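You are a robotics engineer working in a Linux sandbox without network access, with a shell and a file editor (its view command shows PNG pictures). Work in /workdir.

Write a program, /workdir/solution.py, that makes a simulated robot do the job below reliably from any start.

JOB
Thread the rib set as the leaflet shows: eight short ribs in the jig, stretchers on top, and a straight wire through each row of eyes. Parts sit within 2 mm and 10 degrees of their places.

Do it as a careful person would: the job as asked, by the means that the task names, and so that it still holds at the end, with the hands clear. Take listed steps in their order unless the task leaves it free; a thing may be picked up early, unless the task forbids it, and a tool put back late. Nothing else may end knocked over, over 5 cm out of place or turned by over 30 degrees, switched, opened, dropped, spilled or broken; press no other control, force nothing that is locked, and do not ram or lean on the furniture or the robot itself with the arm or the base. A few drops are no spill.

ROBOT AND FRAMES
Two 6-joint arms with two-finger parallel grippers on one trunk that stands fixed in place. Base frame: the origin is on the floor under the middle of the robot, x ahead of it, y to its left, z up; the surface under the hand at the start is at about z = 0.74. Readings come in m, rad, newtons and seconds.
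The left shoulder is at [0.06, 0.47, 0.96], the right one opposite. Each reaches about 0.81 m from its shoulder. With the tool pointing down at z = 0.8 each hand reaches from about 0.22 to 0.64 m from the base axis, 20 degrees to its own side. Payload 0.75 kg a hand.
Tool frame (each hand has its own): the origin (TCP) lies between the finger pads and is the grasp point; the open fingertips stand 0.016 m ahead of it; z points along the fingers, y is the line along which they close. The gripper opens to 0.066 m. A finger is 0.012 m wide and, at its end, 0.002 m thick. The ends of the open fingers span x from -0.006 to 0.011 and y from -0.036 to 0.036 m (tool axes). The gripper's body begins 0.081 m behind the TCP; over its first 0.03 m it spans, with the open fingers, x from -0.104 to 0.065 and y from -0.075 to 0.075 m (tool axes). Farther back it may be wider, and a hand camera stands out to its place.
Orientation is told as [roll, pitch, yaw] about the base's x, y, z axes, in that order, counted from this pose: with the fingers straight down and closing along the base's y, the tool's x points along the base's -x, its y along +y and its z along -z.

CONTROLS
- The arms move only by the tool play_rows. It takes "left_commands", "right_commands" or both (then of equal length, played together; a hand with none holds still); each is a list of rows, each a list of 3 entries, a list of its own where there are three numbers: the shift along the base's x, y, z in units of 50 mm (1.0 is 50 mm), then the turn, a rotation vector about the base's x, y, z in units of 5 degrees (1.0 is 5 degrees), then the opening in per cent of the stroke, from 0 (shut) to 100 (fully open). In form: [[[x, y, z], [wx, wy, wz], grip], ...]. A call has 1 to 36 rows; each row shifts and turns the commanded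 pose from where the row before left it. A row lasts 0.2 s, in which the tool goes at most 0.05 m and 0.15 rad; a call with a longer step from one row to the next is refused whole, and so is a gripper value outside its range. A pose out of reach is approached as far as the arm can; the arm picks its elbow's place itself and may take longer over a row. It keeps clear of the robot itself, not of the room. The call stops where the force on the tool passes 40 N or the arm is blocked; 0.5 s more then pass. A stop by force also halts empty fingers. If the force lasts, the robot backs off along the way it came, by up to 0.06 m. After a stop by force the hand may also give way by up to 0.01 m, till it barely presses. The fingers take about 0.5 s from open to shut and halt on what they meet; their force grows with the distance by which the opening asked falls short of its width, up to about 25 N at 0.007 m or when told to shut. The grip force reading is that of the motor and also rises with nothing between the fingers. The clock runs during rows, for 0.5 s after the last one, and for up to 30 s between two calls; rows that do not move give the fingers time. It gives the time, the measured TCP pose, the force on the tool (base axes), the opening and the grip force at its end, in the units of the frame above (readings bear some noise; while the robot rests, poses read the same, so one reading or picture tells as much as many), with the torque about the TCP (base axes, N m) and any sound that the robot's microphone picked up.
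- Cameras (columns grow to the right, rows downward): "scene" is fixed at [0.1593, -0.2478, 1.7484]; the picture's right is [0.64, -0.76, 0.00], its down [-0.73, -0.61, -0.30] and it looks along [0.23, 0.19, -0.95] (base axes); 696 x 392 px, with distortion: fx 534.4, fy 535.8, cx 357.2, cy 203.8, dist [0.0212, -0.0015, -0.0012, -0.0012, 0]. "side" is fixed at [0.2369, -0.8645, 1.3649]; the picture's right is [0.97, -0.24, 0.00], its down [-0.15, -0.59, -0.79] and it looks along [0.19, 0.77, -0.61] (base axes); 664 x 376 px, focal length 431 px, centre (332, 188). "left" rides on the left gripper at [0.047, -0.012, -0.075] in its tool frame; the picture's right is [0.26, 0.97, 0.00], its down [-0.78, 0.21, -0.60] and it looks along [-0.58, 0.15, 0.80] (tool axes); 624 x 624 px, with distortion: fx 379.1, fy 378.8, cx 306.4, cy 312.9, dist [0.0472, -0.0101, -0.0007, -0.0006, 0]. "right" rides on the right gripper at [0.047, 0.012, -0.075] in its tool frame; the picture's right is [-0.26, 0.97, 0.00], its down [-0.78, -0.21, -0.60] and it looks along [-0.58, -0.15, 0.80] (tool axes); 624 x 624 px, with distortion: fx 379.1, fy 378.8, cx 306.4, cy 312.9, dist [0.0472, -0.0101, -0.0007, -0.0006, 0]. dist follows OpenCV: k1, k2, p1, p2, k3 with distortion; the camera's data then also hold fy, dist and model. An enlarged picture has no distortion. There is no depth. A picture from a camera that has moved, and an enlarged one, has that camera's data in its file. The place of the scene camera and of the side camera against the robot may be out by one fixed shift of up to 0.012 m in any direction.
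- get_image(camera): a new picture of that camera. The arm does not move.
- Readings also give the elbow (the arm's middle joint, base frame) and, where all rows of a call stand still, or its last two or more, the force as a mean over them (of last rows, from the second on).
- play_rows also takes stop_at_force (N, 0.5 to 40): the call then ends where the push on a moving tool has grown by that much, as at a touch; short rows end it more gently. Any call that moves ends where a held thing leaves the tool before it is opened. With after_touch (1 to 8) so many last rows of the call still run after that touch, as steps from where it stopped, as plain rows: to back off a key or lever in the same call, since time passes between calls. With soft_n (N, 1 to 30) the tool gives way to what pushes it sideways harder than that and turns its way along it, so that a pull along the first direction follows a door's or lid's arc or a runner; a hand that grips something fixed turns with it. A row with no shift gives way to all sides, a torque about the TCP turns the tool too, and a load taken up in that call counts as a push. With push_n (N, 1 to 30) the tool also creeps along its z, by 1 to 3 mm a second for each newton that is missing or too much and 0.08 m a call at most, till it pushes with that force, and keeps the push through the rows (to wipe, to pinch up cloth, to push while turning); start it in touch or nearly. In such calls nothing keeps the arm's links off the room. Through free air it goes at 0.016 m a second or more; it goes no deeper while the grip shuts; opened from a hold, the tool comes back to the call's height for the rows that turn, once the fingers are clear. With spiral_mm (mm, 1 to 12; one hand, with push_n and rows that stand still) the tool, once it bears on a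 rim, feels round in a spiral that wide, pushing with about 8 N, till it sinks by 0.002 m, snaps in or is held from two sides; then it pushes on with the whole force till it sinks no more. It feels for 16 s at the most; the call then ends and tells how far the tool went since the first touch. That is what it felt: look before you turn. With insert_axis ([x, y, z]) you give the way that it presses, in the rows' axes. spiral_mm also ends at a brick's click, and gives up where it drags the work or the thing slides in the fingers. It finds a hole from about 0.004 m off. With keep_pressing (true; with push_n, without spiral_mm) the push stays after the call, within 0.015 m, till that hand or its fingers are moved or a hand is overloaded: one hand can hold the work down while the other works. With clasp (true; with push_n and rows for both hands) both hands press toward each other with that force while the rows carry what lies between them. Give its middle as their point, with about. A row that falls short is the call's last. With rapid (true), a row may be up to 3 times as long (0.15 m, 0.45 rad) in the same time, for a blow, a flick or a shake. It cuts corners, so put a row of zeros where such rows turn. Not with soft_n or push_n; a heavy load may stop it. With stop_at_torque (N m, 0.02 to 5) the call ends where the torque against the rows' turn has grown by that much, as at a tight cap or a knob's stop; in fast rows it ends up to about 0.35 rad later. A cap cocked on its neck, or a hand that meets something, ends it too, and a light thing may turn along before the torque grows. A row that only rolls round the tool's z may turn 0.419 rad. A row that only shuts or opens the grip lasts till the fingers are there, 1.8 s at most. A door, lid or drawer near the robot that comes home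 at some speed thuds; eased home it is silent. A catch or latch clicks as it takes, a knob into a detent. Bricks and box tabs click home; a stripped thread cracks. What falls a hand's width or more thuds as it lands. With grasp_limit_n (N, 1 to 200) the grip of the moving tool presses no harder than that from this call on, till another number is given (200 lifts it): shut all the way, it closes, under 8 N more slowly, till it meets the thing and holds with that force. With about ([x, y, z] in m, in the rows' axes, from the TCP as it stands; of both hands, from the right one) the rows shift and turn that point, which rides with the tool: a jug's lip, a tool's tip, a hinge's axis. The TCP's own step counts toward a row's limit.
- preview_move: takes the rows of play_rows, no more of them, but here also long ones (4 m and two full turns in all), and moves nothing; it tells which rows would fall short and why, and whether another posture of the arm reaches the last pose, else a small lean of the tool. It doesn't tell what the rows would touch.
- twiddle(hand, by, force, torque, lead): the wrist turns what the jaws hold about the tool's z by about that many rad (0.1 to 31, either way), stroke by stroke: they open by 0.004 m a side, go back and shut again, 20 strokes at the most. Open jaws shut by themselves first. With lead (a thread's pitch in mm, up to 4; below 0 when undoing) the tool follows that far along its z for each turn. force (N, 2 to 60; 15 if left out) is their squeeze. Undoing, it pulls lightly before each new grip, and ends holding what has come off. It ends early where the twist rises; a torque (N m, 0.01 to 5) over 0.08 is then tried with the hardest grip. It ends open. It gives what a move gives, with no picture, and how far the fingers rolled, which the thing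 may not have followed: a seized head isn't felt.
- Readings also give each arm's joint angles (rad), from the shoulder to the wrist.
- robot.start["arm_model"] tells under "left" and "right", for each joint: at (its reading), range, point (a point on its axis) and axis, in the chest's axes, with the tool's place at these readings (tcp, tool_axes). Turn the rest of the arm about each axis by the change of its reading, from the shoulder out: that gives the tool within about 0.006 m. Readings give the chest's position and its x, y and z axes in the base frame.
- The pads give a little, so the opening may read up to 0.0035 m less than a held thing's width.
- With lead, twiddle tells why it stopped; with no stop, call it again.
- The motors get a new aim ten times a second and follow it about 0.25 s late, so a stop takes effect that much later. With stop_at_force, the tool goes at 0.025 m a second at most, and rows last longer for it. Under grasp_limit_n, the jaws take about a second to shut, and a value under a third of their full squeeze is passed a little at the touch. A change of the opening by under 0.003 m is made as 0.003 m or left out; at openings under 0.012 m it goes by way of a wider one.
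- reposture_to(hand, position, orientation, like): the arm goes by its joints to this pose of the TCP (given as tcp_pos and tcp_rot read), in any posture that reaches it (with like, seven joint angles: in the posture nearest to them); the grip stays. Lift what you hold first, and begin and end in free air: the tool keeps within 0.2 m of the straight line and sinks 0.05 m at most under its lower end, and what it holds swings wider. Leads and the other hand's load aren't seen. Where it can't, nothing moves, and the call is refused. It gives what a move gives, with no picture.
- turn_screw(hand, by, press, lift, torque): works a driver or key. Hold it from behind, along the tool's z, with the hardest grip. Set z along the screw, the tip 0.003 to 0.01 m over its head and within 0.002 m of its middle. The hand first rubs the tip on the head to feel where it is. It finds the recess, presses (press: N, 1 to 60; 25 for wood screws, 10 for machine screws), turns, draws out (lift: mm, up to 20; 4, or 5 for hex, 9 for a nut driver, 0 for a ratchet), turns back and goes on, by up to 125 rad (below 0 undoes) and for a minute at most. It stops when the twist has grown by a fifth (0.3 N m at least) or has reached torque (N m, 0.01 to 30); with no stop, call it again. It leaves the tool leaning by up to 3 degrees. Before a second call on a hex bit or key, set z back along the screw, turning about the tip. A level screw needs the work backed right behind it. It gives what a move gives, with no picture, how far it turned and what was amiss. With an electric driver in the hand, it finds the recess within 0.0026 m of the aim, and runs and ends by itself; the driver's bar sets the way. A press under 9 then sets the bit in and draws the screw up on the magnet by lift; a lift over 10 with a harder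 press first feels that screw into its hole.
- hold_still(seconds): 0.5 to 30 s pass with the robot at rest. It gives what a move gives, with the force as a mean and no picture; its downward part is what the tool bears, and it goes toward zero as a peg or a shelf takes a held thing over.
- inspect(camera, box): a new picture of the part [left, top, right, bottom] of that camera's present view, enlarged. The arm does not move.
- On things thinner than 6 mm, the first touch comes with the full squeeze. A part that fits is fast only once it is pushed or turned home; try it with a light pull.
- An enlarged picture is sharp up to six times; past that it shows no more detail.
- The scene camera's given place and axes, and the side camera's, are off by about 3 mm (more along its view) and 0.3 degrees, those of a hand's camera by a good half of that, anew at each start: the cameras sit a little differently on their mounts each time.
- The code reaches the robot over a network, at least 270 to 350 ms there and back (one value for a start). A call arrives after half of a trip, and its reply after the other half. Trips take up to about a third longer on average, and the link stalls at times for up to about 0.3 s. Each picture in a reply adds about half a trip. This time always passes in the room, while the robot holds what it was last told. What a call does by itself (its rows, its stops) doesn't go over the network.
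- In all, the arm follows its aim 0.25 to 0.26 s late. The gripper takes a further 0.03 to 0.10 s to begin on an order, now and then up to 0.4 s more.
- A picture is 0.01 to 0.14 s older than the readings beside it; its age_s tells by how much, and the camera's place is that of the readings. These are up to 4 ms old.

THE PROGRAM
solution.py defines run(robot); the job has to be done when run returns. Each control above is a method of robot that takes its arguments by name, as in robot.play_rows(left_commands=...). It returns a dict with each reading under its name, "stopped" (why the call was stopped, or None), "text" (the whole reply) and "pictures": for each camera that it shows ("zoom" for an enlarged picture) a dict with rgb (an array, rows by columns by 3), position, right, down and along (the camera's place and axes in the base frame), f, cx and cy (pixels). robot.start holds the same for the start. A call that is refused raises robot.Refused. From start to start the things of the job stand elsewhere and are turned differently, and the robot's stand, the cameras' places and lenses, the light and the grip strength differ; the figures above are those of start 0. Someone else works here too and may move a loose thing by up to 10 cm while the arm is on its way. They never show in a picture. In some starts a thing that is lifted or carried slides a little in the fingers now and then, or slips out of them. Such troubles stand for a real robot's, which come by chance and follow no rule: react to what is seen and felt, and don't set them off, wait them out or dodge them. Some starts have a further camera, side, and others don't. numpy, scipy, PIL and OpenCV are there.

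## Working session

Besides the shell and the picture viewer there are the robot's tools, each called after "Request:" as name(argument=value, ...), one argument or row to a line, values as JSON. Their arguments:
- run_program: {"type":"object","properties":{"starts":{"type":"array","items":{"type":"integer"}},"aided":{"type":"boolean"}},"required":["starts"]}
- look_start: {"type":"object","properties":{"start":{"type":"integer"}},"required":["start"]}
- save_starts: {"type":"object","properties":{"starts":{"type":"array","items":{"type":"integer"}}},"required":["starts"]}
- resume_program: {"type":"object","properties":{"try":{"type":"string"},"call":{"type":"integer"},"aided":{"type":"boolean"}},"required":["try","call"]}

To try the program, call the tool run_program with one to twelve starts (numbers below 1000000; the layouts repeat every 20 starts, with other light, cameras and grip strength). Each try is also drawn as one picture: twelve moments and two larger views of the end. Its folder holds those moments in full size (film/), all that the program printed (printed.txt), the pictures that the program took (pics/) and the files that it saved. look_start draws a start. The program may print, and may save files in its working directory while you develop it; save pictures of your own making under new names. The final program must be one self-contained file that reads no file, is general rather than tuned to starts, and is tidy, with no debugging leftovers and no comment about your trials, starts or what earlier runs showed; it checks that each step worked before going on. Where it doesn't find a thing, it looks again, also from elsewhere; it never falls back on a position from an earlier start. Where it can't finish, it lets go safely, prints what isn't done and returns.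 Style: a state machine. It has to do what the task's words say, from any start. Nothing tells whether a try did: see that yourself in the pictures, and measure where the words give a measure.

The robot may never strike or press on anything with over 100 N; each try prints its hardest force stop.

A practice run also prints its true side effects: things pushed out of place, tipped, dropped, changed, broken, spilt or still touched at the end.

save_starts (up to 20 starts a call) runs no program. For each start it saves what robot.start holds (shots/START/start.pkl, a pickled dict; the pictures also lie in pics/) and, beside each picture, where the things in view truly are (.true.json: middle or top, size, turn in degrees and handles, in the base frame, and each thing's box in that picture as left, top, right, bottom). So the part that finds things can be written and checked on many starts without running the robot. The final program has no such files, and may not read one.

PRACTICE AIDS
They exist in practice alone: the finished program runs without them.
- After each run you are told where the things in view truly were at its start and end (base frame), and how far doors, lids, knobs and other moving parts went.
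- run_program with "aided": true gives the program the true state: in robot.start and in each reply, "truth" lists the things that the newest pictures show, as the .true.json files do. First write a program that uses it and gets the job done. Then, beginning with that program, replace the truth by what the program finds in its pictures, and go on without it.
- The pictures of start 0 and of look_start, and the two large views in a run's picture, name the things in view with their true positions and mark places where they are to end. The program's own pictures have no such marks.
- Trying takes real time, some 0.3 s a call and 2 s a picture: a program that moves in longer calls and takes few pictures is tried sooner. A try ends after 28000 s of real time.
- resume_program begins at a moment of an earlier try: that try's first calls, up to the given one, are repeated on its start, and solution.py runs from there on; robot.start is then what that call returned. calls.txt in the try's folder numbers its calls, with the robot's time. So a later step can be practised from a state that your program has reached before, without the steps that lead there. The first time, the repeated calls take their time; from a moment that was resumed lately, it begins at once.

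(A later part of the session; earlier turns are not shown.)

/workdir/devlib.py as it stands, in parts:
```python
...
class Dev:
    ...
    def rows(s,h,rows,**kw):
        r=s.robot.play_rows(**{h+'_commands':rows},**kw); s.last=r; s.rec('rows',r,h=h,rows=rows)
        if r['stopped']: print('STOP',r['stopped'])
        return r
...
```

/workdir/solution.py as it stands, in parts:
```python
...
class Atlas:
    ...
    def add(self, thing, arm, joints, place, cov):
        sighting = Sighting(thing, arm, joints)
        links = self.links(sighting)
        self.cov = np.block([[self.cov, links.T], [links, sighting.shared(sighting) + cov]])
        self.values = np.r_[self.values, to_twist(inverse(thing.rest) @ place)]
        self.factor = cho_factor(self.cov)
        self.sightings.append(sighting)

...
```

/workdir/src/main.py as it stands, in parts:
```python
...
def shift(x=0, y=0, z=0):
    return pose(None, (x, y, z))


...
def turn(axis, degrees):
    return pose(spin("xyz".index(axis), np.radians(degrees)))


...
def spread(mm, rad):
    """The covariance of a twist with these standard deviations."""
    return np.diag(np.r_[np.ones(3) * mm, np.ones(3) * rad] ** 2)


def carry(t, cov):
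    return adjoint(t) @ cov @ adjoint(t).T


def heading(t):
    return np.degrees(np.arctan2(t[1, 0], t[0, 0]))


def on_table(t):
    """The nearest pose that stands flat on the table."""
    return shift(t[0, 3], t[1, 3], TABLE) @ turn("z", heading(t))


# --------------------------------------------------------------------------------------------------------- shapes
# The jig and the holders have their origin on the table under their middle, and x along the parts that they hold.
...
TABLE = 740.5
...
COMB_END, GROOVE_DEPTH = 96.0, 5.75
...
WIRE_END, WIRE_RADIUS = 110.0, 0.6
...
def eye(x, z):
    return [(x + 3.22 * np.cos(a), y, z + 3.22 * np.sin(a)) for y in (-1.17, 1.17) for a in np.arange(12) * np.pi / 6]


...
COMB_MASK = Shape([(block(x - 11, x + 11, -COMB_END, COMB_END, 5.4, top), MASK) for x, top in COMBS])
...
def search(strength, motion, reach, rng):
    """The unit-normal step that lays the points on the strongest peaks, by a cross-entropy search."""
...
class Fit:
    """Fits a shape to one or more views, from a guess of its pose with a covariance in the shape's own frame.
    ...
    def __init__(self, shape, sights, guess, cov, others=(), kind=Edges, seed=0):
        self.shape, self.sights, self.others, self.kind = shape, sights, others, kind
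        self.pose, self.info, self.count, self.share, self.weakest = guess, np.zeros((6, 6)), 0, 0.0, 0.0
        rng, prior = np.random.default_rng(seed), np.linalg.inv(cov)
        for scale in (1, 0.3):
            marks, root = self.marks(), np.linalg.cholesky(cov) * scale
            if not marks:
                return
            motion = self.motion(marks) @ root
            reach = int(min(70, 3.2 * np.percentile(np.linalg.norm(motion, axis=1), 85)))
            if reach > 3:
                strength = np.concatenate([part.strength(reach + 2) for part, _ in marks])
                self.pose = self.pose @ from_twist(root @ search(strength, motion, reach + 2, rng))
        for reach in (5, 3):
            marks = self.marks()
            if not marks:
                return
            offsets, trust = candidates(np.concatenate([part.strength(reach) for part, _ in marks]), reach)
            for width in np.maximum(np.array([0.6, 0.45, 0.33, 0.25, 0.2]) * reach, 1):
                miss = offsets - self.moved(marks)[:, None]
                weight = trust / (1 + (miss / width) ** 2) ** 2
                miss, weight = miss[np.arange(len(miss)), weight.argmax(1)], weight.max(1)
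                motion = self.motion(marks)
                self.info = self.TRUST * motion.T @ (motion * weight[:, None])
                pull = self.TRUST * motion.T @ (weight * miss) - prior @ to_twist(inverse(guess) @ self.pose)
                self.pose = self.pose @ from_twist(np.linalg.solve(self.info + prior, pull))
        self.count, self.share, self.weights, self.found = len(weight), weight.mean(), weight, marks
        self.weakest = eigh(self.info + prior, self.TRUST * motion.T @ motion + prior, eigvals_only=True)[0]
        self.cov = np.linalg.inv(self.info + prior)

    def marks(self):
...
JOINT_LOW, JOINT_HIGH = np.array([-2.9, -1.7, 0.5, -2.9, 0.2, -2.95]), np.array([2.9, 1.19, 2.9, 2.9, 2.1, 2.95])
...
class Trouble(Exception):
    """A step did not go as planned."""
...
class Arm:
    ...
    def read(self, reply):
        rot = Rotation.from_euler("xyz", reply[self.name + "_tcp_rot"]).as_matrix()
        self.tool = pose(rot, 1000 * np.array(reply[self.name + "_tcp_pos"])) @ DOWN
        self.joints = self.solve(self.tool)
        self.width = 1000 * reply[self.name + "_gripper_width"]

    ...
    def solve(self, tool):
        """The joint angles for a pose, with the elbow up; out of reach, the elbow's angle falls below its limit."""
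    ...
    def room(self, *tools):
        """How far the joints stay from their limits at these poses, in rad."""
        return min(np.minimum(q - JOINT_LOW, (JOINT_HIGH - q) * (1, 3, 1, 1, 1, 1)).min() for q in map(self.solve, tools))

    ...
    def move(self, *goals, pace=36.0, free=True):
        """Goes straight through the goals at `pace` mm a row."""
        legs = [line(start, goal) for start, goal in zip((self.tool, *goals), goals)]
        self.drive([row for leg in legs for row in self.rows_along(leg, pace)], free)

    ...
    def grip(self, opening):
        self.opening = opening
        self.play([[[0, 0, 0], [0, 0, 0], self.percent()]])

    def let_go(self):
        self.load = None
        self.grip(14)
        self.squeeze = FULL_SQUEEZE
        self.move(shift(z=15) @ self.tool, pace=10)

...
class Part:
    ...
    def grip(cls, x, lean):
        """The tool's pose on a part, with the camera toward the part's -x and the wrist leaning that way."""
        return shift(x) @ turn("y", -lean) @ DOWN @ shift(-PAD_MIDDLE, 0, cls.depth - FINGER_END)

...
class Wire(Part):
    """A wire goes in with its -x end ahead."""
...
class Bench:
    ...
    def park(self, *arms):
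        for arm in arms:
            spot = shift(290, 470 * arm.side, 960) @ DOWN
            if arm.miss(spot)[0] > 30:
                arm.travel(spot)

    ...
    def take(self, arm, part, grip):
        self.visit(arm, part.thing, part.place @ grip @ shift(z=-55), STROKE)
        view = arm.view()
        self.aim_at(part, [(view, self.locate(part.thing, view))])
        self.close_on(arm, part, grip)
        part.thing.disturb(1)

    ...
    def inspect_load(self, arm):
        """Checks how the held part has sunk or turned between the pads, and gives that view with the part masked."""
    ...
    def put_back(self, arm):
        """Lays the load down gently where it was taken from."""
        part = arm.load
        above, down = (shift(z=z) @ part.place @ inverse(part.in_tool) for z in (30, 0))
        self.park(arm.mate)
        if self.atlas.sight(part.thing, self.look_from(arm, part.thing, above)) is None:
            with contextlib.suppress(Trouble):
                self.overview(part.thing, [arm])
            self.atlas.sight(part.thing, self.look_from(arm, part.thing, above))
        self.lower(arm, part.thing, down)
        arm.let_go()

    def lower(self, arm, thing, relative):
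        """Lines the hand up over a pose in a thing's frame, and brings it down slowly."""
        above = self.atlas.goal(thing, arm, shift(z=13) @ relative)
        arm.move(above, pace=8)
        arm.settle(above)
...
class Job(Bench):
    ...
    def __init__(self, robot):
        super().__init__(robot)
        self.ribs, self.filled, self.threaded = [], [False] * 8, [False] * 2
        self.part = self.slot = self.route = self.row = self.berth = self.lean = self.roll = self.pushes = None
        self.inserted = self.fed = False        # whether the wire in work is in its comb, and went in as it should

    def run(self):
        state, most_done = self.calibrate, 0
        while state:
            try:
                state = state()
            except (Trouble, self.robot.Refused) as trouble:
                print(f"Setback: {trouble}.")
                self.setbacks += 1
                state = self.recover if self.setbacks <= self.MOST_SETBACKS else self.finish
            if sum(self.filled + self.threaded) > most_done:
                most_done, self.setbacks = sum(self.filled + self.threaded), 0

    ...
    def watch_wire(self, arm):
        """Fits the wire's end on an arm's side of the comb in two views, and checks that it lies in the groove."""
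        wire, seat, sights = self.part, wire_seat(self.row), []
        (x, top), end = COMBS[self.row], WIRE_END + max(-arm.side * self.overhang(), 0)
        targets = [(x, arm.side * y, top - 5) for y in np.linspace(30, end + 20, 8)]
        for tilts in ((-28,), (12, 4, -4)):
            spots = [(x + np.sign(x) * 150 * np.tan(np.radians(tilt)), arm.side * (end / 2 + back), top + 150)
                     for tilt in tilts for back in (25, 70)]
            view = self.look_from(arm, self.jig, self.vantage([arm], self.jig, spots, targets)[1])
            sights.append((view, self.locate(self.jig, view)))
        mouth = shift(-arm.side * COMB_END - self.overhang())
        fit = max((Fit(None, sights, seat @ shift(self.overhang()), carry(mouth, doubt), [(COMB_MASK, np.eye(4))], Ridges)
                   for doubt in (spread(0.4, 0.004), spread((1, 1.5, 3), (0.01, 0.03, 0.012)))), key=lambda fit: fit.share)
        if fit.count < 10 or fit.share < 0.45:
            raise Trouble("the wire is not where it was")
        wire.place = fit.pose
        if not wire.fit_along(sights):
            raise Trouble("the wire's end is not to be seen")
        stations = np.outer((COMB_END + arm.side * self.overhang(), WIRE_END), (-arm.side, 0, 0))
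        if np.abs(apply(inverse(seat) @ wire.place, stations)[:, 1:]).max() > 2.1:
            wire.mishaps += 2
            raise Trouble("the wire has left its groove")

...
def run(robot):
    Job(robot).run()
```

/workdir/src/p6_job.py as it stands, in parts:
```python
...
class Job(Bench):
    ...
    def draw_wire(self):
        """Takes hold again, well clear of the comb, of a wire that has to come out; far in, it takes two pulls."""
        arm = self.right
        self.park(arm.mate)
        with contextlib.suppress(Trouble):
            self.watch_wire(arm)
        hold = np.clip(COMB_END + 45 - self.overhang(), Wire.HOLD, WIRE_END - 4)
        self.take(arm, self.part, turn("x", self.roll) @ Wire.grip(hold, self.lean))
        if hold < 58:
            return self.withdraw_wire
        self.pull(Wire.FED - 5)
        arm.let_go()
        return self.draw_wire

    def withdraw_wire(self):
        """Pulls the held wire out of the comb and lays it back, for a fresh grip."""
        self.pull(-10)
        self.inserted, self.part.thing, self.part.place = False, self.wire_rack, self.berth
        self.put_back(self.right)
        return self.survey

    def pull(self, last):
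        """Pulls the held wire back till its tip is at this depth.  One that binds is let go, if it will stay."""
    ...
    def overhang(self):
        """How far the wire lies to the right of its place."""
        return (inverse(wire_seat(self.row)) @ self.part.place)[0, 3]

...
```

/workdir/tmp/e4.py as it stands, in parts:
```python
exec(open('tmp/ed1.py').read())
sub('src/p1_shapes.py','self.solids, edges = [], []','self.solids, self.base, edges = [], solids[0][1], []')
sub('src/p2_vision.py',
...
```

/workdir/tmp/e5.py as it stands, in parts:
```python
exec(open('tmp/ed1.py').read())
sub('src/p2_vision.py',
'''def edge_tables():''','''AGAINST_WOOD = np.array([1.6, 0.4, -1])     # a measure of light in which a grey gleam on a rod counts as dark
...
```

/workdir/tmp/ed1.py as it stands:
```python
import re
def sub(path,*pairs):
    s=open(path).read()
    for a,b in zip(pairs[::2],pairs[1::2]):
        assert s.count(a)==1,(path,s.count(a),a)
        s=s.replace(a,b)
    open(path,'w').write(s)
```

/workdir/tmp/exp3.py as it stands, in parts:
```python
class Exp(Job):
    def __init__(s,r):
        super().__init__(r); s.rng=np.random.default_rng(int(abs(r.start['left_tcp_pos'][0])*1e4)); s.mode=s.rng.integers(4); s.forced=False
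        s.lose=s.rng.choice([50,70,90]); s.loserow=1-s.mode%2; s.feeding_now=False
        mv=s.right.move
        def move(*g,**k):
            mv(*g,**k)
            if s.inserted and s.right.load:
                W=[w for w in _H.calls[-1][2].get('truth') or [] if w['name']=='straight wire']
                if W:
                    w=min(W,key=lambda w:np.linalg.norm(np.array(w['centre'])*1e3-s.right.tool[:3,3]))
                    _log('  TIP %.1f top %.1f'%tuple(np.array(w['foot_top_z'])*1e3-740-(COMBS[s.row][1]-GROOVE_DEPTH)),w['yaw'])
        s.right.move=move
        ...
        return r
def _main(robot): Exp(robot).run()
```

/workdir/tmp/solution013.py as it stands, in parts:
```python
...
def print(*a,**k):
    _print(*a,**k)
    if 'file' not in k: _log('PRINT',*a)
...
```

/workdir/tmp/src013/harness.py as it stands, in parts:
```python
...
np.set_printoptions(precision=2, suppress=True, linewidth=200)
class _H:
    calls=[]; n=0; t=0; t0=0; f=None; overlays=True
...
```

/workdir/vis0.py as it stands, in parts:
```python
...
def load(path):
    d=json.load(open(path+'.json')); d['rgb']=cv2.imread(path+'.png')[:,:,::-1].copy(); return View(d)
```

```bash
cd /workdir; a=$(grep -n "FORCED LOSS" runs/015_start55/log.txt | head -1 | cut -d: -f1); sed -n "${a},\$p" runs/015_start55/log.txt | awk '/STATE draw_wire/{p=1} /STATE survey/{if(p)exit} p' | grep -v "bands\|gap\|SEATED\|part rib\|doubt" | cut -c1-150 | head -42;  grep "TRUTH str" runs/015_start55/log.txt | sed -n 9,14p
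```

```text
 239  629.3 STATE draw_wire slot 7 [('r', -65, 25)] real 791
 240  634.0   rows r 12 w 65.9 ff 0.0 F [0.1, -0.3, 2.4] 
 240  634.0   travel r at [ 522. -150.  826.] miss [-1.54 0.67 0.15 |-3.0 -10.0 -3.2] q [ 0.77  0.63  1.66 -1.18  0.54 -1.48]
 241  634.0   fit 98 n 258 share 0.77 weak 0.61 [-0.05 -0.95 0.18 |-2.0 -0.9 -0.6] sd [0.13 0.12 0.39 |2.0 2.3 0.9]
 241  634.0   sight jig ok
 242  642.8   rows r 36 w 65.9 ff 0.1 F [-5.6, -3.2, 1.4] 
 243  647.8   rows r 21 w 65.9 ff 0.1 F [-0.1, 0.3, 1.6] 
 243  647.8   travel r at [ 620. -210.  830.] miss [-0.52 -0.03 -0.07 |-0.7 0.3 0.2] q [0.33 0.82 1.15 0.47 0.8  2.09]
 244  647.8   fit 98 n 197 share 0.80 weak 0.61 [0.25 -0.84 -0.44 |-1.3 -1.2 0.9] sd [0.12 0.24 0.42 |2.3 2.0 1.1]
 244  647.8   sight jig ok
 244  647.8   fit wire n 330 share 0.98 weak 0.95 [0.06 -0.38 -1.22 |-0.0 21.7 -6.5] sd [0.40 0.02 0.05 |4.0 1.0 0.4]
 244  647.8   fit wire n 331 share 0.99 weak 0.97 [0.01 -0.38 -1.18 |-0.0 23.2 -6.3] sd [1.00 0.02 0.06 |10.0 1.1 0.4]
 244  647.8   wire_end -1 None
 244  647.8   wire_end 1 None
 244  647.8   wire_end 1 -1.15
 244  647.8   ALONG True [ 134.63 -153.11   20.16]
 245  651.2   rows r 9 w 65.9 ff 0.0 F [1.9, 1.2, 1.0] 
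 245  651.2   travel r at [ 573. -213.  815.] miss [-1.57 -1.94 3.86 |2.0 0.7 5.3] q [0.39 0.67 1.49 0.42 0.54 1.54]
 246  651.2   fit 98 n 58 share 0.40 weak 0.40 [0.45 -0.22 -0.30 |-1.2 3.5 -4.7] sd [1.54 0.47 0.94 |3.0 4.1 2.4]
 246  651.2   fit 98 n 51 share 0.59 weak 0.46 [-0.03 0.17 -0.04 |0.2 0.2 -0.8] sd [4.34 0.69 1.62 |3.9 4.9 3.2]
 246  651.2   sight jig ok
 246  651.2   fit wire n 144 share 0.99 weak 0.99 [-0.01 -0.41 -0.12 |-0.0 -0.4 1.3] sd [1.00 0.14 0.48 |60.0 2.9 1.0]
 246  651.2   part wire [ 134.77  -43.12   22.56  133.66 -263.06   17.53] roll -0.0
 247  656.3   rows r 1 w 14.1 ff 0.0 F [0.2, -0.7, 1.1] 
 248  659.1   rows r 10 w 14.1 ff 0.0 F [-5.2, -3.3, 1.2] 
 248  659.1   move r at [ 590. -193.  771.] miss [0.09 -0.12 0.49 |6.4 0.4 1.0] q [0.42 0.83 1.35 0.41 0.52 1.55]
 249  659.1   fit 98 n 41 share 0.72 weak 0.70 [0.09 -0.34 -0.32 |-0.8 1.0 -1.1] sd [1.10 0.41 0.84 |3.0 3.5 2.2]
 249  659.1   sight jig ok
 249  659.1   fit wire n 144 share 0.94 weak 0.94 [-0.01 -0.05 -0.01 |-0.0 -0.2 0.7] sd [1.00 0.11 0.49 |60.0 2.9 0.8]
 249  659.1   part wire [ 134.65  -43.11   22.53  133.69 -263.05   17.54] roll -0.0
 250  661.1     TRUTH straight wire [ 595. -169.  758.] 90.0 [220.   1.   1.]
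 250  661.1   rows r 1 w 0.0 ff 20.0 F [-4.8, -2.9, 1.2] 
 250  661.1 STATE withdraw_wire slot 7 [('r', -65, 25)] real 819
 251  663.1   rows r 6 w 0.0 ff 20.1 F [5.5, 2.9, -3.2] 
 251  663.1   move r at [ 592. -207.  777.] miss [-0.23 0.63 0.32 |-5.9 1.8 4.8] q [0.4  0.81 1.37 0.34 0.53 1.59]
 251  663.1   TIP -4.7 top 3.3 89.0
 252  665.2   rows r 6 w 0.0 ff 20.4 F [5.7, 1.4, -2.7] 
 252  665.2   move r at [ 591. -222.  778.] miss [0.53 0.24 -0.44 |-1.9 1.0 -1.3] q [0.38 0.79 1.4  0.36 0.52 1.54]
 252  665.2   TIP -4.7 top 3.3 89.0
 253  667.3   rows r 6 w 0.0 ff 20.2 F [5.9, 2.6, -2.5] 
 253  667.3   move r at [ 592. -239.  777.] miss [-0.62 0.38 -0.08 |1.0 4.5 2.7] q [0.34 0.78 1.43 0.39 0.52 1.48]
 253  667.3   TIP -4.7 top 3.3 89.0
 226  592.2     TRUTH straight wire [ 599. -212.  767.] 90.0 [220.   1.   1.]
 227  594.0     TRUTH straight wire [ 593. -210.  766.] 90.0 [220.   1.   1.]
 228  595.7     TRUTH straight wire [ 595. -207.  765.] 90.0 [220.   1.   1.]
 229  598.2     TRUTH straight wire [ 595. -190.  765.] 90.0 [220.   1.   1.]
 230  600.8     TRUTH straight wire [ 595. -168.  765.] 90.0 [220.   1.   1.]
 231  601.9     TRUTH straight wire [ 595. -168.  760.] 90.0 [220.   1.   1.]
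```

```bash
cd /workdir; python3 - <<'E'
exec(open('tmp/ed1.py').read())
sub('src/p6_job.py',
'''        hold = np.clip(COMB_END + 45 - self.overhang(), Wire.HOLD, WIRE_END - 4)
        self.take(arm, self.part, turn("x", self.roll) @ Wire.grip(hold, self.lean))
''','''        hold = np.clip(COMB_END + 42 - self.overhang(), -50, WIRE_END - 4)
        self.take(arm, self.part, turn("x", self.roll) @ Wire.grip(hold, self.lean) @ shift(z=1.5))
''',
'''        self.pull(-10)
        self.inserted, self.part.thing, self.part.place = False, self.wire_rack, self.berth
        self.put_back(self.right)
''','''        arm, wire, in_comb = self.right, self.part, self.part.place
        self.pull(-10)
        arm.move(arm.tool @ shift(z=-20), pace=8)
        try:
            self.inspect_load(arm)
        except Trouble:
            arm.load, wire.place = None, in_comb
            raise
        self.inserted, wire.thing, wire.place, wire.mishaps = False, self.wire_rack, self.berth, 3
        self.put_back(arm)
''')
E
grep -c "fit wire" runs/015_start48/log.txt; python3 - <<'E'
import glob,re,numpy as np
S=[];miss=0;n=0
for f in sorted(glob.glob('/workdir/runs/01[235]_start*/log.txt')):
    L=open(f).read().split('\n')
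    for i,l in enumerate(L):
        if 'load in jig' in l and 'fit wire' in L[i-1]:
            m=re.search(r'n (\d+) share ([\d.]+)',L[i-1]); S.append((float(m[2]),int(m[1]),f[14:25],l.split()[0]))
S.sort(); print(len(S),S[:8])
E
```

```text
60
386 [(0.71, 43, '013_start39', '345'), (0.74, 46, '013_start41', '261'), (0.74, 47, '013_start41', '303'), (0.78, 46, '013_start41', '222'), (0.78, 47, '015_start52', '300'), (0.78, 48, '015_start55', '280'), (0.8, 45, '012_start31', '387'), (0.82, 44, '012_start31', '458')]
```

```bash
cd /workdir; cat build.sh; ./build.sh final; awk 'length>120 {print FILENAME":"FNR": "$0}' src/p[0-9]_*.py; python3 -m pyflakes solution.py 2>&1 | head; python3 - <<'E'
import re,collections
s=open('/workdir/solution.py').read()
c=collections.Counter(re.findall(r'[A-Za-z_][A-Za-z_0-9]*',s))
import ast
names=set()
for n in ast.walk(ast.parse(s)):
    if isinstance(n,(ast.FunctionDef,ast.ClassDef)): names.add(n.name)
    if isinstance(n,ast.Name) and isinstance(n.ctx,ast.Store): names.add(n.id)
    if isinstance(n,ast.Attribute) and isinstance(n.ctx,ast.Store): names.add(n.attr)
    if isinstance(n,ast.arg): names.add(n.arg)
print([n for n in names if c[n]==1])
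stores=collections.Counter(); loads=collections.Counter()
for n in ast.walk(ast.parse(s)):
    if isinstance(n,ast.Attribute): (stores if isinstance(n.ctx,ast.Store) else loads)[n.attr]+=1
print('never read',[a for a in stores if not loads[a]])
E
```

```text
#!/bin/bash
cd /workdir
cat src/p[0-9]_*.py > src/main.py
if [ "$1" = final ]; then cp src/main.py solution.py; else cat src/main.py src/harness.py $1 > solution.py; fi
python3 -m py_compile solution.py
src/p3_arm.py:106:         return min(np.minimum(q - JOINT_LOW, (JOINT_HIGH - q) * (1, 3, 1, 1, 1, 1)).min() for q in map(self.solve, tools))
src/p3_arm.py:126:         """Poses along a line in joint space, raised where too low; by way of an upright hand if that leaves more room."""
src/p3_arm.py:159:             move, degrees = np.round(move / count, 1), np.round(np.degrees(twist) / count, 2)   # as the robot takes them
src/p3_arm.py:170:             reply = self.robot.play_rows(grasp_limit_n=self.squeeze, **{self.name + "_commands": rows[first:first + 36]})
src/p5_bench.py:48:         """An arm and an easy pose that put its camera at one of the spots, the earlier the better, to see the targets."""
src/p5_bench.py:98:         """Slanting views from both sides, where they can be had: together they tell a raised part from a shifted one."""
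src/p6_job.py:88:             for way_out in (self.withdraw_wire if self.inserted else functools.partial(self.put_back, arm), arm.set_down):
src/p6_job.py:304:         fit = max((Fit(None, sights, seat @ shift(self.overhang()), carry(mouth, doubt), [(COMB_MASK, np.eye(4))], Ridges)
src/p6_job.py:305:                    for doubt in (spread(0.4, 0.004), spread((1, 1.5, 3), (0.01, 0.03, 0.012)))), key=lambda fit: fit.share)
python3.13: No module named pyflakes
['on_table', 'weights']
never read ['weights', 'found']
```

```bash
cd /workdir; python3 - <<'E'
exec(open('tmp/ed1.py').read())
sub('src/p1_shapes.py','''def on_table(t):
    """The nearest pose that stands flat on the table."""
    return shift(t[0, 3], t[1, 3], TABLE) @ turn("z", heading(t))


''','','''def heading(t):
    return np.degrees(np.arctan2(t[1, 0], t[0, 0]))


''','')
sub('src/harness.py','class _H:','def heading(t): return np.degrees(np.arctan2(t[1,0],t[0,0]))\nclass _H:')
sub('src/p2_vision.py','self.count, self.share, self.weights, self.found = len(weight), weight.mean(), weight, marks','self.count, self.share = len(weight), weight.mean()',
'''        self.cov = np.linalg.inv(self.info + prior)
''','')
sub('src/p3_arm.py',
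'''        return min(np.minimum(q - JOINT_LOW, (JOINT_HIGH - q) * (1, 3, 1, 1, 1, 1)).min() for q in map(self.solve, tools))
''','''        joints = np.array([self.solve(tool) for tool in tools])
        return np.minimum(joints - JOINT_LOW, (JOINT_HIGH - joints) * (1, 3, 1, 1, 1, 1)).min()
''',
'"""Poses along a line in joint space, raised where too low; by way of an upright hand if that leaves more room."""','"""Poses along a line in joint space, raised where too low; by way of an upright hand if that has more room."""',
'   # as the robot takes them','   # the rows\' resolution',
'''            reply = self.robot.play_rows(grasp_limit_n=self.squeeze, **{self.name + "_commands": rows[first:first + 36]})
''','''            commands = {self.name + "_commands": rows[first:first + 36]}
            reply = self.robot.play_rows(grasp_limit_n=self.squeeze, **commands)
''')
sub('src/p5_bench.py',
'"""An arm and an easy pose that put its camera at one of the spots, the earlier the better, to see the targets."""','"""An arm and an easy pose with its camera at one of the spots, the earlier the better, to see the targets."""',
'"""Slanting views from both sides, where they can be had: together they tell a raised part from a shifted one."""','"""Slanting views from both sides, if they can be had: together they tell a raised part from a shifted one."""')
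sub('src/p6_job.py',
'''        self.inserted = self.fed = False ''','''        self.faults = (Trouble, robot.Refused, np.linalg.LinAlgError)
        self.inserted = self.fed = False ''',
'''            except (Trouble, self.robot.Refused) as trouble:''','''            except self.faults as trouble:''',
'''            for way_out in (self.withdraw_wire if self.inserted else functools.partial(self.put_back, arm), arm.set_down):
                with contextlib.suppress(Trouble, self.robot.Refused):
                    if arm.load:
                        way_out()
            with contextlib.suppress(Trouble, self.robot.Refused):
                self.park(arm)
''','''            lay_back = self.withdraw_wire if self.inserted else functools.partial(self.put_back, arm)
            for way_out in (lay_back, arm.set_down):
                with contextlib.suppress(*self.faults):
                    if arm.load:
                        way_out()
            with contextlib.suppress(*self.faults):
                self.park(arm)
''',
'''        mouth = shift(-arm.side * COMB_END - self.overhang())
        fit = max((Fit(None, sights, seat @ shift(self.overhang()), carry(mouth, doubt), [(COMB_MASK, np.eye(4))], Ridges)
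                   for doubt in (spread(0.4, 0.004), spread((1, 1.5, 3), (0.01, 0.03, 0.012)))), key=lambda fit: fit.share)
''','''        guess, mouth = seat @ shift(self.overhang()), shift(-arm.side * COMB_END - self.overhang())
        fits = [Fit(None, sights, guess, carry(mouth, doubt), [(COMB_MASK, np.eye(4))], Ridges)
                for doubt in (spread(0.4, 0.004), spread((1, 1.5, 3), (0.01, 0.03, 0.012)))]
        fit = max(fits, key=lambda fit: fit.share)
''',
'''        arm.let_go()
        return self.draw_wire
''','''        arm.let_go()
        self.watch_wire(arm)
        if self.overhang() < COMB_END - 15:
            raise Trouble("the wire has not come out")
        return self.draw_wire
''')
E
cat > build.sh <<'E'
#!/bin/bash
cd /workdir
cat src/p[0-9]_*.py > src/final.py
sed 's/^        self.count, self.share = len(weight), weight.mean()$/&; self.weights, self.found, self.cov = weight, marks, np.linalg.inv(self.info + prior)/' src/final.py > src/main.py
if [ "$1" = final ]; then cp src/final.py solution.py; else cat src/main.py src/harness.py $1 > solution.py; fi
python3 -m py_compile solution.py
E
grep -n "\.cov\b" src/p[0-9]_*.py | grep -v "self.cov" ; grep -n "heading" src/p[0-9]_*.py dv.py sim.py | head; awk 'length>120 {print FILENAME":"FNR": "$0}' src/p[0-9]_*.py
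python3 - <<'E'
import pickle
k=[pickle.load(open(f'/workdir/runs/015_start{s}/calls.pkl','rb'))[0]['left_tcp_pos'][0] for s in (49,54,55,58)]
s=open('/workdir/tmp/exp3.py').read().replace("def _main(robot): Exp(robot).run()",f"""def _main(robot):
    j=Exp(robot)
    if robot.start['left_tcp_pos'][0] not in {k}: j.lose=0; j.forced=True
    j.run()""")
open('/workdir/tmp/exp4.py','w').write(s); print(k)
E
./build.sh tmp/exp4.py; python3 sim.py 2 | cut -c1-100
```

```text
[0.3394, 0.3182, 0.3656, 0.3191]
2  rows 2541 room 0.01 dq 0.17 lj0:0.40/0.84 rj0:0.40/0.84 lr3:0.23/0.84 lr0:0.10/0.84 H rj1:0.40/0.
```

```bash
cd /workdir && cat build.sh && cat tmp/exp4.py && wc solution.py src/*.py && ls runs | tail -5
```

```text
#!/bin/bash
cd /workdir
cat src/p[0-9]_*.py > src/final.py
sed 's/^        self.count, self.share = len(weight), weight.mean()$/&; self.weights, self.found, self.cov = weight, marks, np.linalg.inv(self.info + prior)/' src/final.py > src/main.py
if [ "$1" = final ]; then cp src/final.py solution.py; else cat src/main.py src/harness.py $1 > solution.py; fi
python3 -m py_compile solution.py

class Exp(Job):
    def __init__(s,r):
        super().__init__(r); s.rng=np.random.default_rng(int(abs(r.start['left_tcp_pos'][0])*1e4)); s.mode=s.rng.integers(4); s.forced=False
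        s.lose=s.rng.choice([50,70,90]); s.loserow=1-s.mode%2; s.feeding_now=False
        mv=s.right.move
        def move(*g,**k):
            mv(*g,**k)
            if s.inserted and s.right.load:
                W=[w for w in _H.calls[-1][2].get('truth') or [] if w['name']=='straight wire']
                if W:
                    w=min(W,key=lambda w:np.linalg.norm(np.array(w['centre'])*1e3-s.right.tool[:3,3]))
                    _log('  TIP %.1f top %.1f'%tuple(np.array(w['foot_top_z'])*1e3-740-(COMBS[s.row][1]-GROOVE_DEPTH)),w['yaw'])
        s.right.move=move
    def slide(s,depth,place,pace):
        if pace==4 and s.row==s.loserow and s.lose and depth>s.lose+10:
            s.lose=0; _log('FORCED LOSS',depth); s.right.load=None; s.right.grip(14); raise Trouble('forced loss')
        return super().slide(depth,place,pace)
    def feed_wire(s):
        _log('EXP','D',0,'row',s.row,'roll',s.roll)
        return super().feed_wire()
    def check_wire(s):
        r=super().check_wire()
        if not s.forced and s.row==s.mode%2:
            if s.mode<2 or s.threaded[s.row]:
                s.forced=True; _log('FORCED DRAW',s.mode); s.threaded[s.row]=False; s.inserted=True; s.part.mishaps=3; return s.survey
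        return r
def _main(robot):
    j=Exp(robot)
    if robot.start['left_tcp_pos'][0] not in [0.3394, 0.3182, 0.3656, 0.3191]: j.lose=0; j.forced=True
    j.run()
  1728  10551  90124 solution.py
  1599  10052  82598 src/final.py
    98    390   5858 src/harness.py
  1599  10061  82684 src/main.py
   202   1268   8518 src/p1_shapes.py
   335   2415  18812 src/p2_vision.py
   368   2325  19410 src/p3_arm.py
   134    885   6633 src/p4_parts.py
   187   1042   9649 src/p5_bench.py
   373   2117  19576 src/p6_job.py
  6623  41106 343862 total
015_start55
015_start58
015_start62
015_start64
015_start66
```

```bash
cd /workdir && cat src/p6_job.py
```

```text
# ---------------------------------------------------------------------------------------------------------- the job

class Job(Bench):
    """The state machine.  Each state is a method that does one step, checks it and returns the next state."""

    MOST_SETBACKS = 8       # in a row, with no new part in its place

    def __init__(self, robot):
        super().__init__(robot)
        self.ribs, self.filled, self.threaded = [], [False] * 8, [False] * 2
        self.part = self.slot = self.route = self.row = self.berth = self.lean = self.roll = self.pushes = None
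        self.faults = (Trouble, robot.Refused, np.linalg.LinAlgError)
        self.inserted = self.fed = False        # whether the wire in work is in its comb, and went in as it should

    def run(self):
        state, most_done = self.calibrate, 0
        while state:
            try:
                state = state()
            except self.faults as trouble:
                print(f"Setback: {trouble}.")
                self.setbacks += 1
                state = self.recover if self.setbacks <= self.MOST_SETBACKS else self.finish
            if sum(self.filled + self.threaded) > most_done:
                most_done, self.setbacks = sum(self.filled + self.threaded), 0

    def calibrate(self):
        """Finds how the hand cameras sit, and roughly where the things stand."""
        pictures = self.robot.start["pictures"]
        views = [View(picture) for name, picture in pictures.items() if name not in ("left", "right")]
        for arm in self.arms:
            picture = pictures[arm.name]
            if arm.calibrate(arm.view(picture)):
                views.append(arm.view(picture))
        colours = ColourMap(views)
        for thing in (self.jig, self.rack, self.wire_rack):
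            thing.place_by(colours)
        return self.survey

    def survey(self):
        """Looks where the ribs lie."""
        for arm, yaw in itertools.product(self.arms, (0, 50, -50)):
            if not arm.calibrated:
                self.park(arm.mate)
                arm.travel(shift(400, 250 * arm.side, 950) @ turn("z", yaw + 8 * self.whim()) @ DOWN, STROKE)
                arm.calibrate(arm.view())
        if not all(arm.calibrated for arm in self.arms):
            raise Trouble("a hand camera does not show the fingers")
        in_jig, before = self.ribs_in(self.jig, map(jig_seat, range(8)), self.arms), self.filled
        self.filled = [rib is not None and rib.seated(slot) for slot, rib in enumerate(in_jig)]
        if np.greater(before, self.filled).any():
            raise Trouble("a rib seems to have left its slot")
        ready = all(self.filled) or any(self.threaded)
        if self.inserted:
            return self.check_wire if ready and self.fed and self.part.mishaps < 3 else self.draw_wire
        if ready:
            return self.finish if all(self.threaded) else self.take_wire
        in_rack = self.ribs_in(self.rack, [shift(0, y, RACK_SEAT) for y in RACK_SLOTS], [self.left])
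        self.ribs = [rib for rib, done in zip(in_jig + in_rack, self.filled + [False] * 8) if rib and not done]
        if len(self.ribs) < self.filled.count(False):
            raise Trouble("a rib is missing")
        return self.choose

    def recover(self):
        """Takes empty hands clear, looks afresh, and goes on from where the job stands."""
        for arm in self.free_arms():
            if arm.tool[2, 3] < TABLE + 140:
                arm.grip(max(arm.opening, 14) if arm.width > Rib.least_width else 0)
                arm.move(arm.tool @ shift(z=-40), pace=14)
        if self.right.load and self.inserted:
            return self.withdraw_wire
        if self.setbacks > 1:
            for thing in (self.jig, self.rack, self.wire_rack):
                thing.disturb(10)
        for arm in self.arms:
            if arm.load:
                arm.load.mishaps += 1
                self.overview(self.jig, [arm.mate])
                if arm.load.mishaps < 3:
                    return self.carry_on()
                self.put_back(arm)
        return self.survey

    def finish(self):
        """Leaves both hands empty and clear, and tells what is not done."""
        for arm in sorted(self.arms, key=lambda arm: arm.load is not None):
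            lay_back = self.withdraw_wire if self.inserted else functools.partial(self.put_back, arm)
            for way_out in (lay_back, arm.set_down):
                with contextlib.suppress(*self.faults):
                    if arm.load:
                        way_out()
            with contextlib.suppress(*self.faults):
                self.park(arm)
        for slot in np.flatnonzero(np.logical_not(self.filled)):
            print(f"Not done: the rib for slot {slot + 1} from the left.")
        for row in np.flatnonzero(np.logical_not(self.threaded)):
            print(f"Not done: the wire through the {('top', 'stretcher')[row]} eyes.")

    def carry_on(self):
        """The state that takes a held part onward."""
        if isinstance(self.part, Wire):
            return self.feed_wire
        return self.pass_rib if len(self.route) > 1 else self.lay_rib

    # -------------------------------------------------------------------------------------------------------- ribs

    def routes(self, rib, slot):
        """The ways to bring a rib to a slot, each as its cost and the arms with their grips in turn."""
        firsts = [Rib.grip(70, lean) for lean in (0, -15, 10, -25)]
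        for arm in self.arms:
            giving = [self.ease_of_taking(arm.mate, rib, first) for first in firsts]
            for lean in range(-20, 36, 5):
                grip = Rib.laying_grip(lean)
                laying = self.ease(arm, self.jig, jig_seat(slot) @ grip)
                options = [(self.ease_of_taking(arm, rib, grip), abs(lean - 5) / 400, [])]
                options += [(ease, 0.45 + abs(lean - 25) / 200 + rank / 100, [(arm.mate, first)])
                            for rank, (ease, first) in enumerate(zip(giving, firsts))
                            if apply(first, GRIPPER_BODY)[:, 0].min() > apply(grip, GRIPPER_BODY)[:, 0].max() + 10]
                for taking, cost, before in options:
                    least = min(taking, laying)
                    if least > 0.02:
                        yield cost - 3 * least + 8 * max(0.12 - least, 0) + 0.06 * self.whim(), before + [(arm, grip)]

    def choose(self):
        """Shares the ribs out among the empty slots and takes up the leftmost; a rib that is in the way goes first."""
        slots = [slot for slot in range(8) if not self.filled[slot]]
        astray = [rib for rib in self.ribs if rib.thing is self.jig]
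        ribs, slots = (astray, slots[:1]) if astray else (self.ribs, slots)
        best = [[min(self.routes(rib, slot), key=lambda route: route[0], default=(100, None)) for rib in ribs]
                for slot in slots]
        chosen = linear_sum_assignment([[cost for cost, _ in row] for row in best])[1][0]
        self.slot, self.part, self.route = slots[0], ribs[chosen], best[0][chosen][1]
        if self.route is None:
            raise Trouble("no arm can bring a rib to the next slot")
        return self.take_rib

    def take_rib(self):
        (arm, grip), (layer, laying) = self.route[0], self.route[-1]
        self.make_sure(layer, self.jig, jig_seat(self.slot) @ laying)
        self.take(arm, self.part, grip)
        self.ribs.remove(self.part)
        arm.move(shift(z=14) @ arm.tool, pace=8)
        return self.carry_on()

    def pass_rib(self):
        """Hands the rib over above the table, for a slot or a turn that one arm alone can't reach."""
        (giver, _), (taker, grip) = self.route
        meeting = shift(380, 0, TABLE + 95) @ turn("z", 90 * giver.side)
        self.park(taker)
        giver.travel(self.atlas.goal(self.jig, giver, inverse(self.jig.rest) @ meeting @ inverse(self.part.in_tool)))
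        rib = Rib(self.jig, self.atlas.hand(self.jig, giver) @ self.part.in_tool)
        sights, above = [], grip @ shift(z=-50)
        aside = max((turn("x", roll) @ above for roll in (-28, 28)),
                    key=lambda relative: self.ease(taker, self.jig, rib.place @ relative))
        for relative in (aside, above):
            view = self.look_from(taker, self.jig, rib.place @ relative)
            view.hidden.append((RIB_MASK, self.expected(self.jig, view) @ rib.place))
            self.atlas.sight(self.jig, view)
            view.hidden.pop()
            sights.append((view, self.expected(self.jig, view)))
        self.aim_at(rib, sights, spread(2, (0.06, 0.003, 0.008)) + carry(shift(70), spread(0, (0, 0.03, 0))))
        self.close_on(taker, rib, grip)
        self.part, self.route, rib.place, giver.load = rib, self.route[1:], jig_seat(self.slot), None
        giver.grip(20)
        giver.move(giver.tool @ shift(z=-40))
        return self.lay_rib

    def lay_rib(self):
        """Lowers the rib into its slot, and lets go once the picture shows it down."""
        arm, rib, seat = self.route[0][0], self.part, jig_seat(self.slot)
        self.visit(arm, self.jig, shift(z=28) @ seat @ inverse(rib.in_tool))
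        self.locate(self.jig, self.inspect_load(arm))
        for _ in range(3):
            self.lower(arm, self.jig, seat @ inverse(rib.in_tool))
            self.locate(self.jig, self.inspect_load(arm))
            if Rib(self.jig, self.atlas.hand(self.jig, arm) @ rib.in_tool).seated(self.slot, within=(2.5, 2.2, 4.5)):
                break
        arm.let_go()
        return self.check_rib

    def check_rib(self):
        rib, = self.ribs_in(self.jig, [jig_seat(self.slot)], [self.route[0][0]])
        self.filled[self.slot] = rib is not None and rib.seated(self.slot)
        if not self.filled[self.slot]:
            raise Trouble("the rib is not seated")
        return self.survey if all(self.filled) else self.choose

    # ------------------------------------------------------------------------------------------------------- wires

    def plan_wire(self, wires):
        """Picks the wire, the hand's lean and its roll for feeding that the right arm finds easiest."""
        arm, options = self.right, []
        for lean, roll in itertools.product(range(-25, 11, 5), range(-35, 36, 5)):
            grip = Wire.grip(Wire.HOLD, lean)
            ease = self.ease(arm, self.jig, *[feeding(self.row, Wire.HOLD, roll, depth, 3, dip) @ grip
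                                              for depth, dip in ((0, 0), (12, 16), (Wire.FED, 35))])
            for wire, first in itertools.product(wires, (0, -15, 15)):
                rolled = Wire(wire.thing, wire.place @ turn("x", first))
                least = min(ease, self.ease_of_taking(arm, rolled, grip))
                cost = (abs(lean + 15) + abs(first) + 2 * abs(roll)) / 500 + 0.01 * self.whim()
                options.append((least - cost + 3 * min(least - 0.1, 0), rolled, lean, roll))
        _, self.part, self.lean, self.roll = max(options, key=lambda option: option[0])

    def take_wire(self):
        self.row, arm, wires = self.threaded.index(False), self.right, []
        self.make_sure(arm, self.jig, wire_seat(self.row) @ Wire.grip(WIRE_END, 0))
        sights = self.overviews(self.wire_rack, [arm])
        for wire in filter(None, (Wire.find(self.wire_rack, shift(0, y, WIRE_SEAT), sights) for y in WIRE_SLOTS)):
            wires += [wire, Wire(self.wire_rack, wire.place @ turn("z", 180))]
        if not wires:
            raise Trouble("a wire is missing")
        self.plan_wire(wires)
        self.berth = self.part.place
        self.take(arm, self.part, Wire.grip(Wire.HOLD, self.lean))
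        arm.move(shift(z=14) @ arm.tool, pace=8)
        return self.feed_wire

    def feeding(self, depth, rise=3.0, dip=0.0, aside=0.0):
        return feeding(self.row, self.part.hold(), self.roll, depth, rise, dip, aside)

    def slide(self, depth, place, pace):
        """Moves the held wire to a pose in which its tip is this deep in the comb, and tells whether it ran freely."""
        arm, goal = self.right, self.holding(self.right, place)
        arm.move(goal, pace=pace)
        self.part.place = wire_seat(self.row) @ shift(WIRE_END + COMB_END - depth)
        return arm.miss(goal)[0] < 5

    def feed_wire(self):
        """Works the tip down into the groove and slides it along the floor till the wire's middle is over the comb."""
        arm, wire, side = self.right, self.part, 1 if self.roll >= 0 else -1
        self.visit(arm, self.jig, self.feeding(Wire.FED - 5, 24, -24) @ inverse(wire.in_tool))
        self.locate(self.jig, self.inspect_load(arm))
        over = self.feeding(7, 11, -9, 2 * side)
        arm.move(self.holding(arm, self.feeding(7, 24, -24)), self.holding(arm, over), pace=20)
        self.inspect_load(arm)
        arm.settle(self.holding(arm, over))
        self.inserted, self.fed, wire.thing, wire.place = True, False, self.jig, over
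        for depth, dip, sway in Wire.ENTRY + [(depth, 3.5, -0.7) for depth in np.linspace(30, Wire.FED, 5)]:
            pressed, lying = self.feeding(depth, 3, dip, side * sway), self.feeding(depth, 3, 0, side * sway)
            wire.in_tool = wire.in_tool @ inverse(pressed) @ lying
            if not self.slide(depth, lying, 4):
                raise Trouble("the wire catches")
        return self.release_wire

    def release_wire(self):
        self.jig.disturb(0.5)
        self.fed, self.pushes, self.part.mishaps = True, 0, 0
        self.right.let_go()
        return self.check_wire

    def draw_wire(self):
        """Takes hold again, well clear of the comb, of a wire that has to come out; far in, it takes two pulls."""
        arm = self.right
        self.park(arm.mate)
        with contextlib.suppress(Trouble):
            self.watch_wire(arm)
        hold = np.clip(COMB_END + 42 - self.overhang(), -50, WIRE_END - 4)
        self.take(arm, self.part, turn("x", self.roll) @ Wire.grip(hold, self.lean) @ shift(z=1.5))
        if hold < 58:
            return self.withdraw_wire
        self.pull(Wire.FED - 5)
        arm.let_go()
        self.watch_wire(arm)
        if self.overhang() < COMB_END - 15:
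            raise Trouble("the wire has not come out")
        return self.draw_wire

    def withdraw_wire(self):
        """Pulls the held wire out of the comb and lays it back, for a fresh grip."""
        arm, wire, in_comb = self.right, self.part, self.part.place
        self.pull(-10)
        arm.move(arm.tool @ shift(z=-20), pace=8)
        try:
            self.inspect_load(arm)
        except Trouble:
            arm.load, wire.place = None, in_comb
            raise
        self.inserted, wire.thing, wire.place, wire.mishaps = False, self.wire_rack, self.berth, 3
        self.put_back(arm)
        return self.survey

    def pull(self, last):
        """Pulls the held wire back till its tip is at this depth.  One that binds is let go, if it will stay."""
        first, self.fed, self.right.squeeze = WIRE_END + COMB_END - self.overhang(), False, Wire.PULLING_SQUEEZE
        for depth in np.linspace(first, last, int(abs(first - last) // 18) + 2)[1:]:
            if not self.slide(depth, self.feeding(depth, 4 - depth / 60), 6):
                self.jig.disturb(3)
                if depth > 50:
                    self.right.let_go()
                raise Trouble("the wire binds")

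    def overhang(self):
        """How far the wire lies to the right of its place."""
        return (inverse(wire_seat(self.row)) @ self.part.place)[0, 3]

    def watch_wire(self, arm):
        """Fits the wire's end on an arm's side of the comb in two views, and checks that it lies in the groove."""
        wire, seat, sights = self.part, wire_seat(self.row), []
        (x, top), end = COMBS[self.row], WIRE_END + max(-arm.side * self.overhang(), 0)
        targets = [(x, arm.side * y, top - 5) for y in np.linspace(30, end + 20, 8)]
        for tilts in ((-28,), (12, 4, -4)):
            spots = [(x + np.sign(x) * 150 * np.tan(np.radians(tilt)), arm.side * (end / 2 + back), top + 150)
                     for tilt in tilts for back in (25, 70)]
            view = self.look_from(arm, self.jig, self.vantage([arm], self.jig, spots, targets)[1])
            sights.append((view, self.locate(self.jig, view)))
        guess, mouth = seat @ shift(self.overhang()), shift(-arm.side * COMB_END - self.overhang())
        fits = [Fit(None, sights, guess, carry(mouth, doubt), [(COMB_MASK, np.eye(4))], Ridges)
                for doubt in (spread(0.4, 0.004), spread((1, 1.5, 3), (0.01, 0.03, 0.012)))]
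        fit = max(fits, key=lambda fit: fit.share)
        if fit.count < 10 or fit.share < 0.45:
            raise Trouble("the wire is not where it was")
        wire.place = fit.pose
        if not wire.fit_along(sights):
            raise Trouble("the wire's end is not to be seen")
        stations = np.outer((COMB_END + arm.side * self.overhang(), WIRE_END), (-arm.side, 0, 0))
        if np.abs(apply(inverse(seat) @ wire.place, stations)[:, 1:]).max() > 2.1:
            wire.mishaps += 2
            raise Trouble("the wire has left its groove")

    def check_wire(self):
        """Looks at the wire's outer end, and at both ends once it is near its place."""
        overhangs = []
        for arm in self.arms if self.overhang() < 5 else [self.right]:
            self.park(arm.mate)
            self.watch_wire(arm)
            overhangs.append(self.overhang())
        self.part.place = wire_seat(self.row) @ shift(np.mean(overhangs))
        if abs(self.overhang()) > (1.2 if self.pushes < 4 else 1.7):
            return self.push_wire
        self.threaded[self.row], self.inserted = True, False
        return self.survey

    def push_wire(self):
        """Pushes the wire to its place with the back of a finger, while the other hand watches it come out."""
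        wire, seat = self.part, wire_seat(self.row)
        arm = self.right if self.overhang() > 0 else self.left
        way, out = -arm.side, abs(self.overhang())
        self.pushes += 1
        if self.pushes % 5 == 0:
            raise Trouble("the wire will not stay in the middle")
        line_up = seat @ turn("z", 90 - 90 * way)
        pusher = max((Wire.pusher(lean, side) for lean in (0, -10, 10, -20, 20, -30, 30) for side in (1, -1)),
                     key=lambda pusher: self.ease(arm, self.jig, line_up @ pusher, line_up @ shift(out + 12) @ pusher))

        def behind(mm, rise):
            return self.atlas.goal(self.jig, arm, line_up @ shift(mm, 0, rise) @ pusher)

        self.visit(arm, self.jig, line_up @ shift(out + 12, 0, 20) @ pusher, 0)
        arm.move(behind(out + 12, -1), behind(out + 7, -1), pace=8)
        arm.settle(behind(out + 7, -1))
        for at in np.linspace(out, 4, int(out // 18) + 2)[1:] if out > 5 else [out + 1]:
            arm.move(behind(at, 1 - 2 * at / max(out, 5)), pace=5)
            wire.place = seat @ shift(way * min(at, out))
            if arm.miss(behind(at, 0))[0] > 6:
                wire.mishaps += 1
                raise Trouble("the wire catches")
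        self.watch_wire(arm.mate)
        for _ in range(5):
            if way * self.overhang() < 0.8:
                break
            at -= way * self.overhang() - 0.2
            arm.move(behind(at, 1), pace=2)
            view = arm.mate.view()
            if not wire.fit_along([(view, self.locate(self.jig, view))]):
                raise Trouble("the wire's end is not to be seen")
        arm.move(behind(at + 10, 3), pace=8)
        return self.check_wire


def run(robot):
    Job(robot).run()
```

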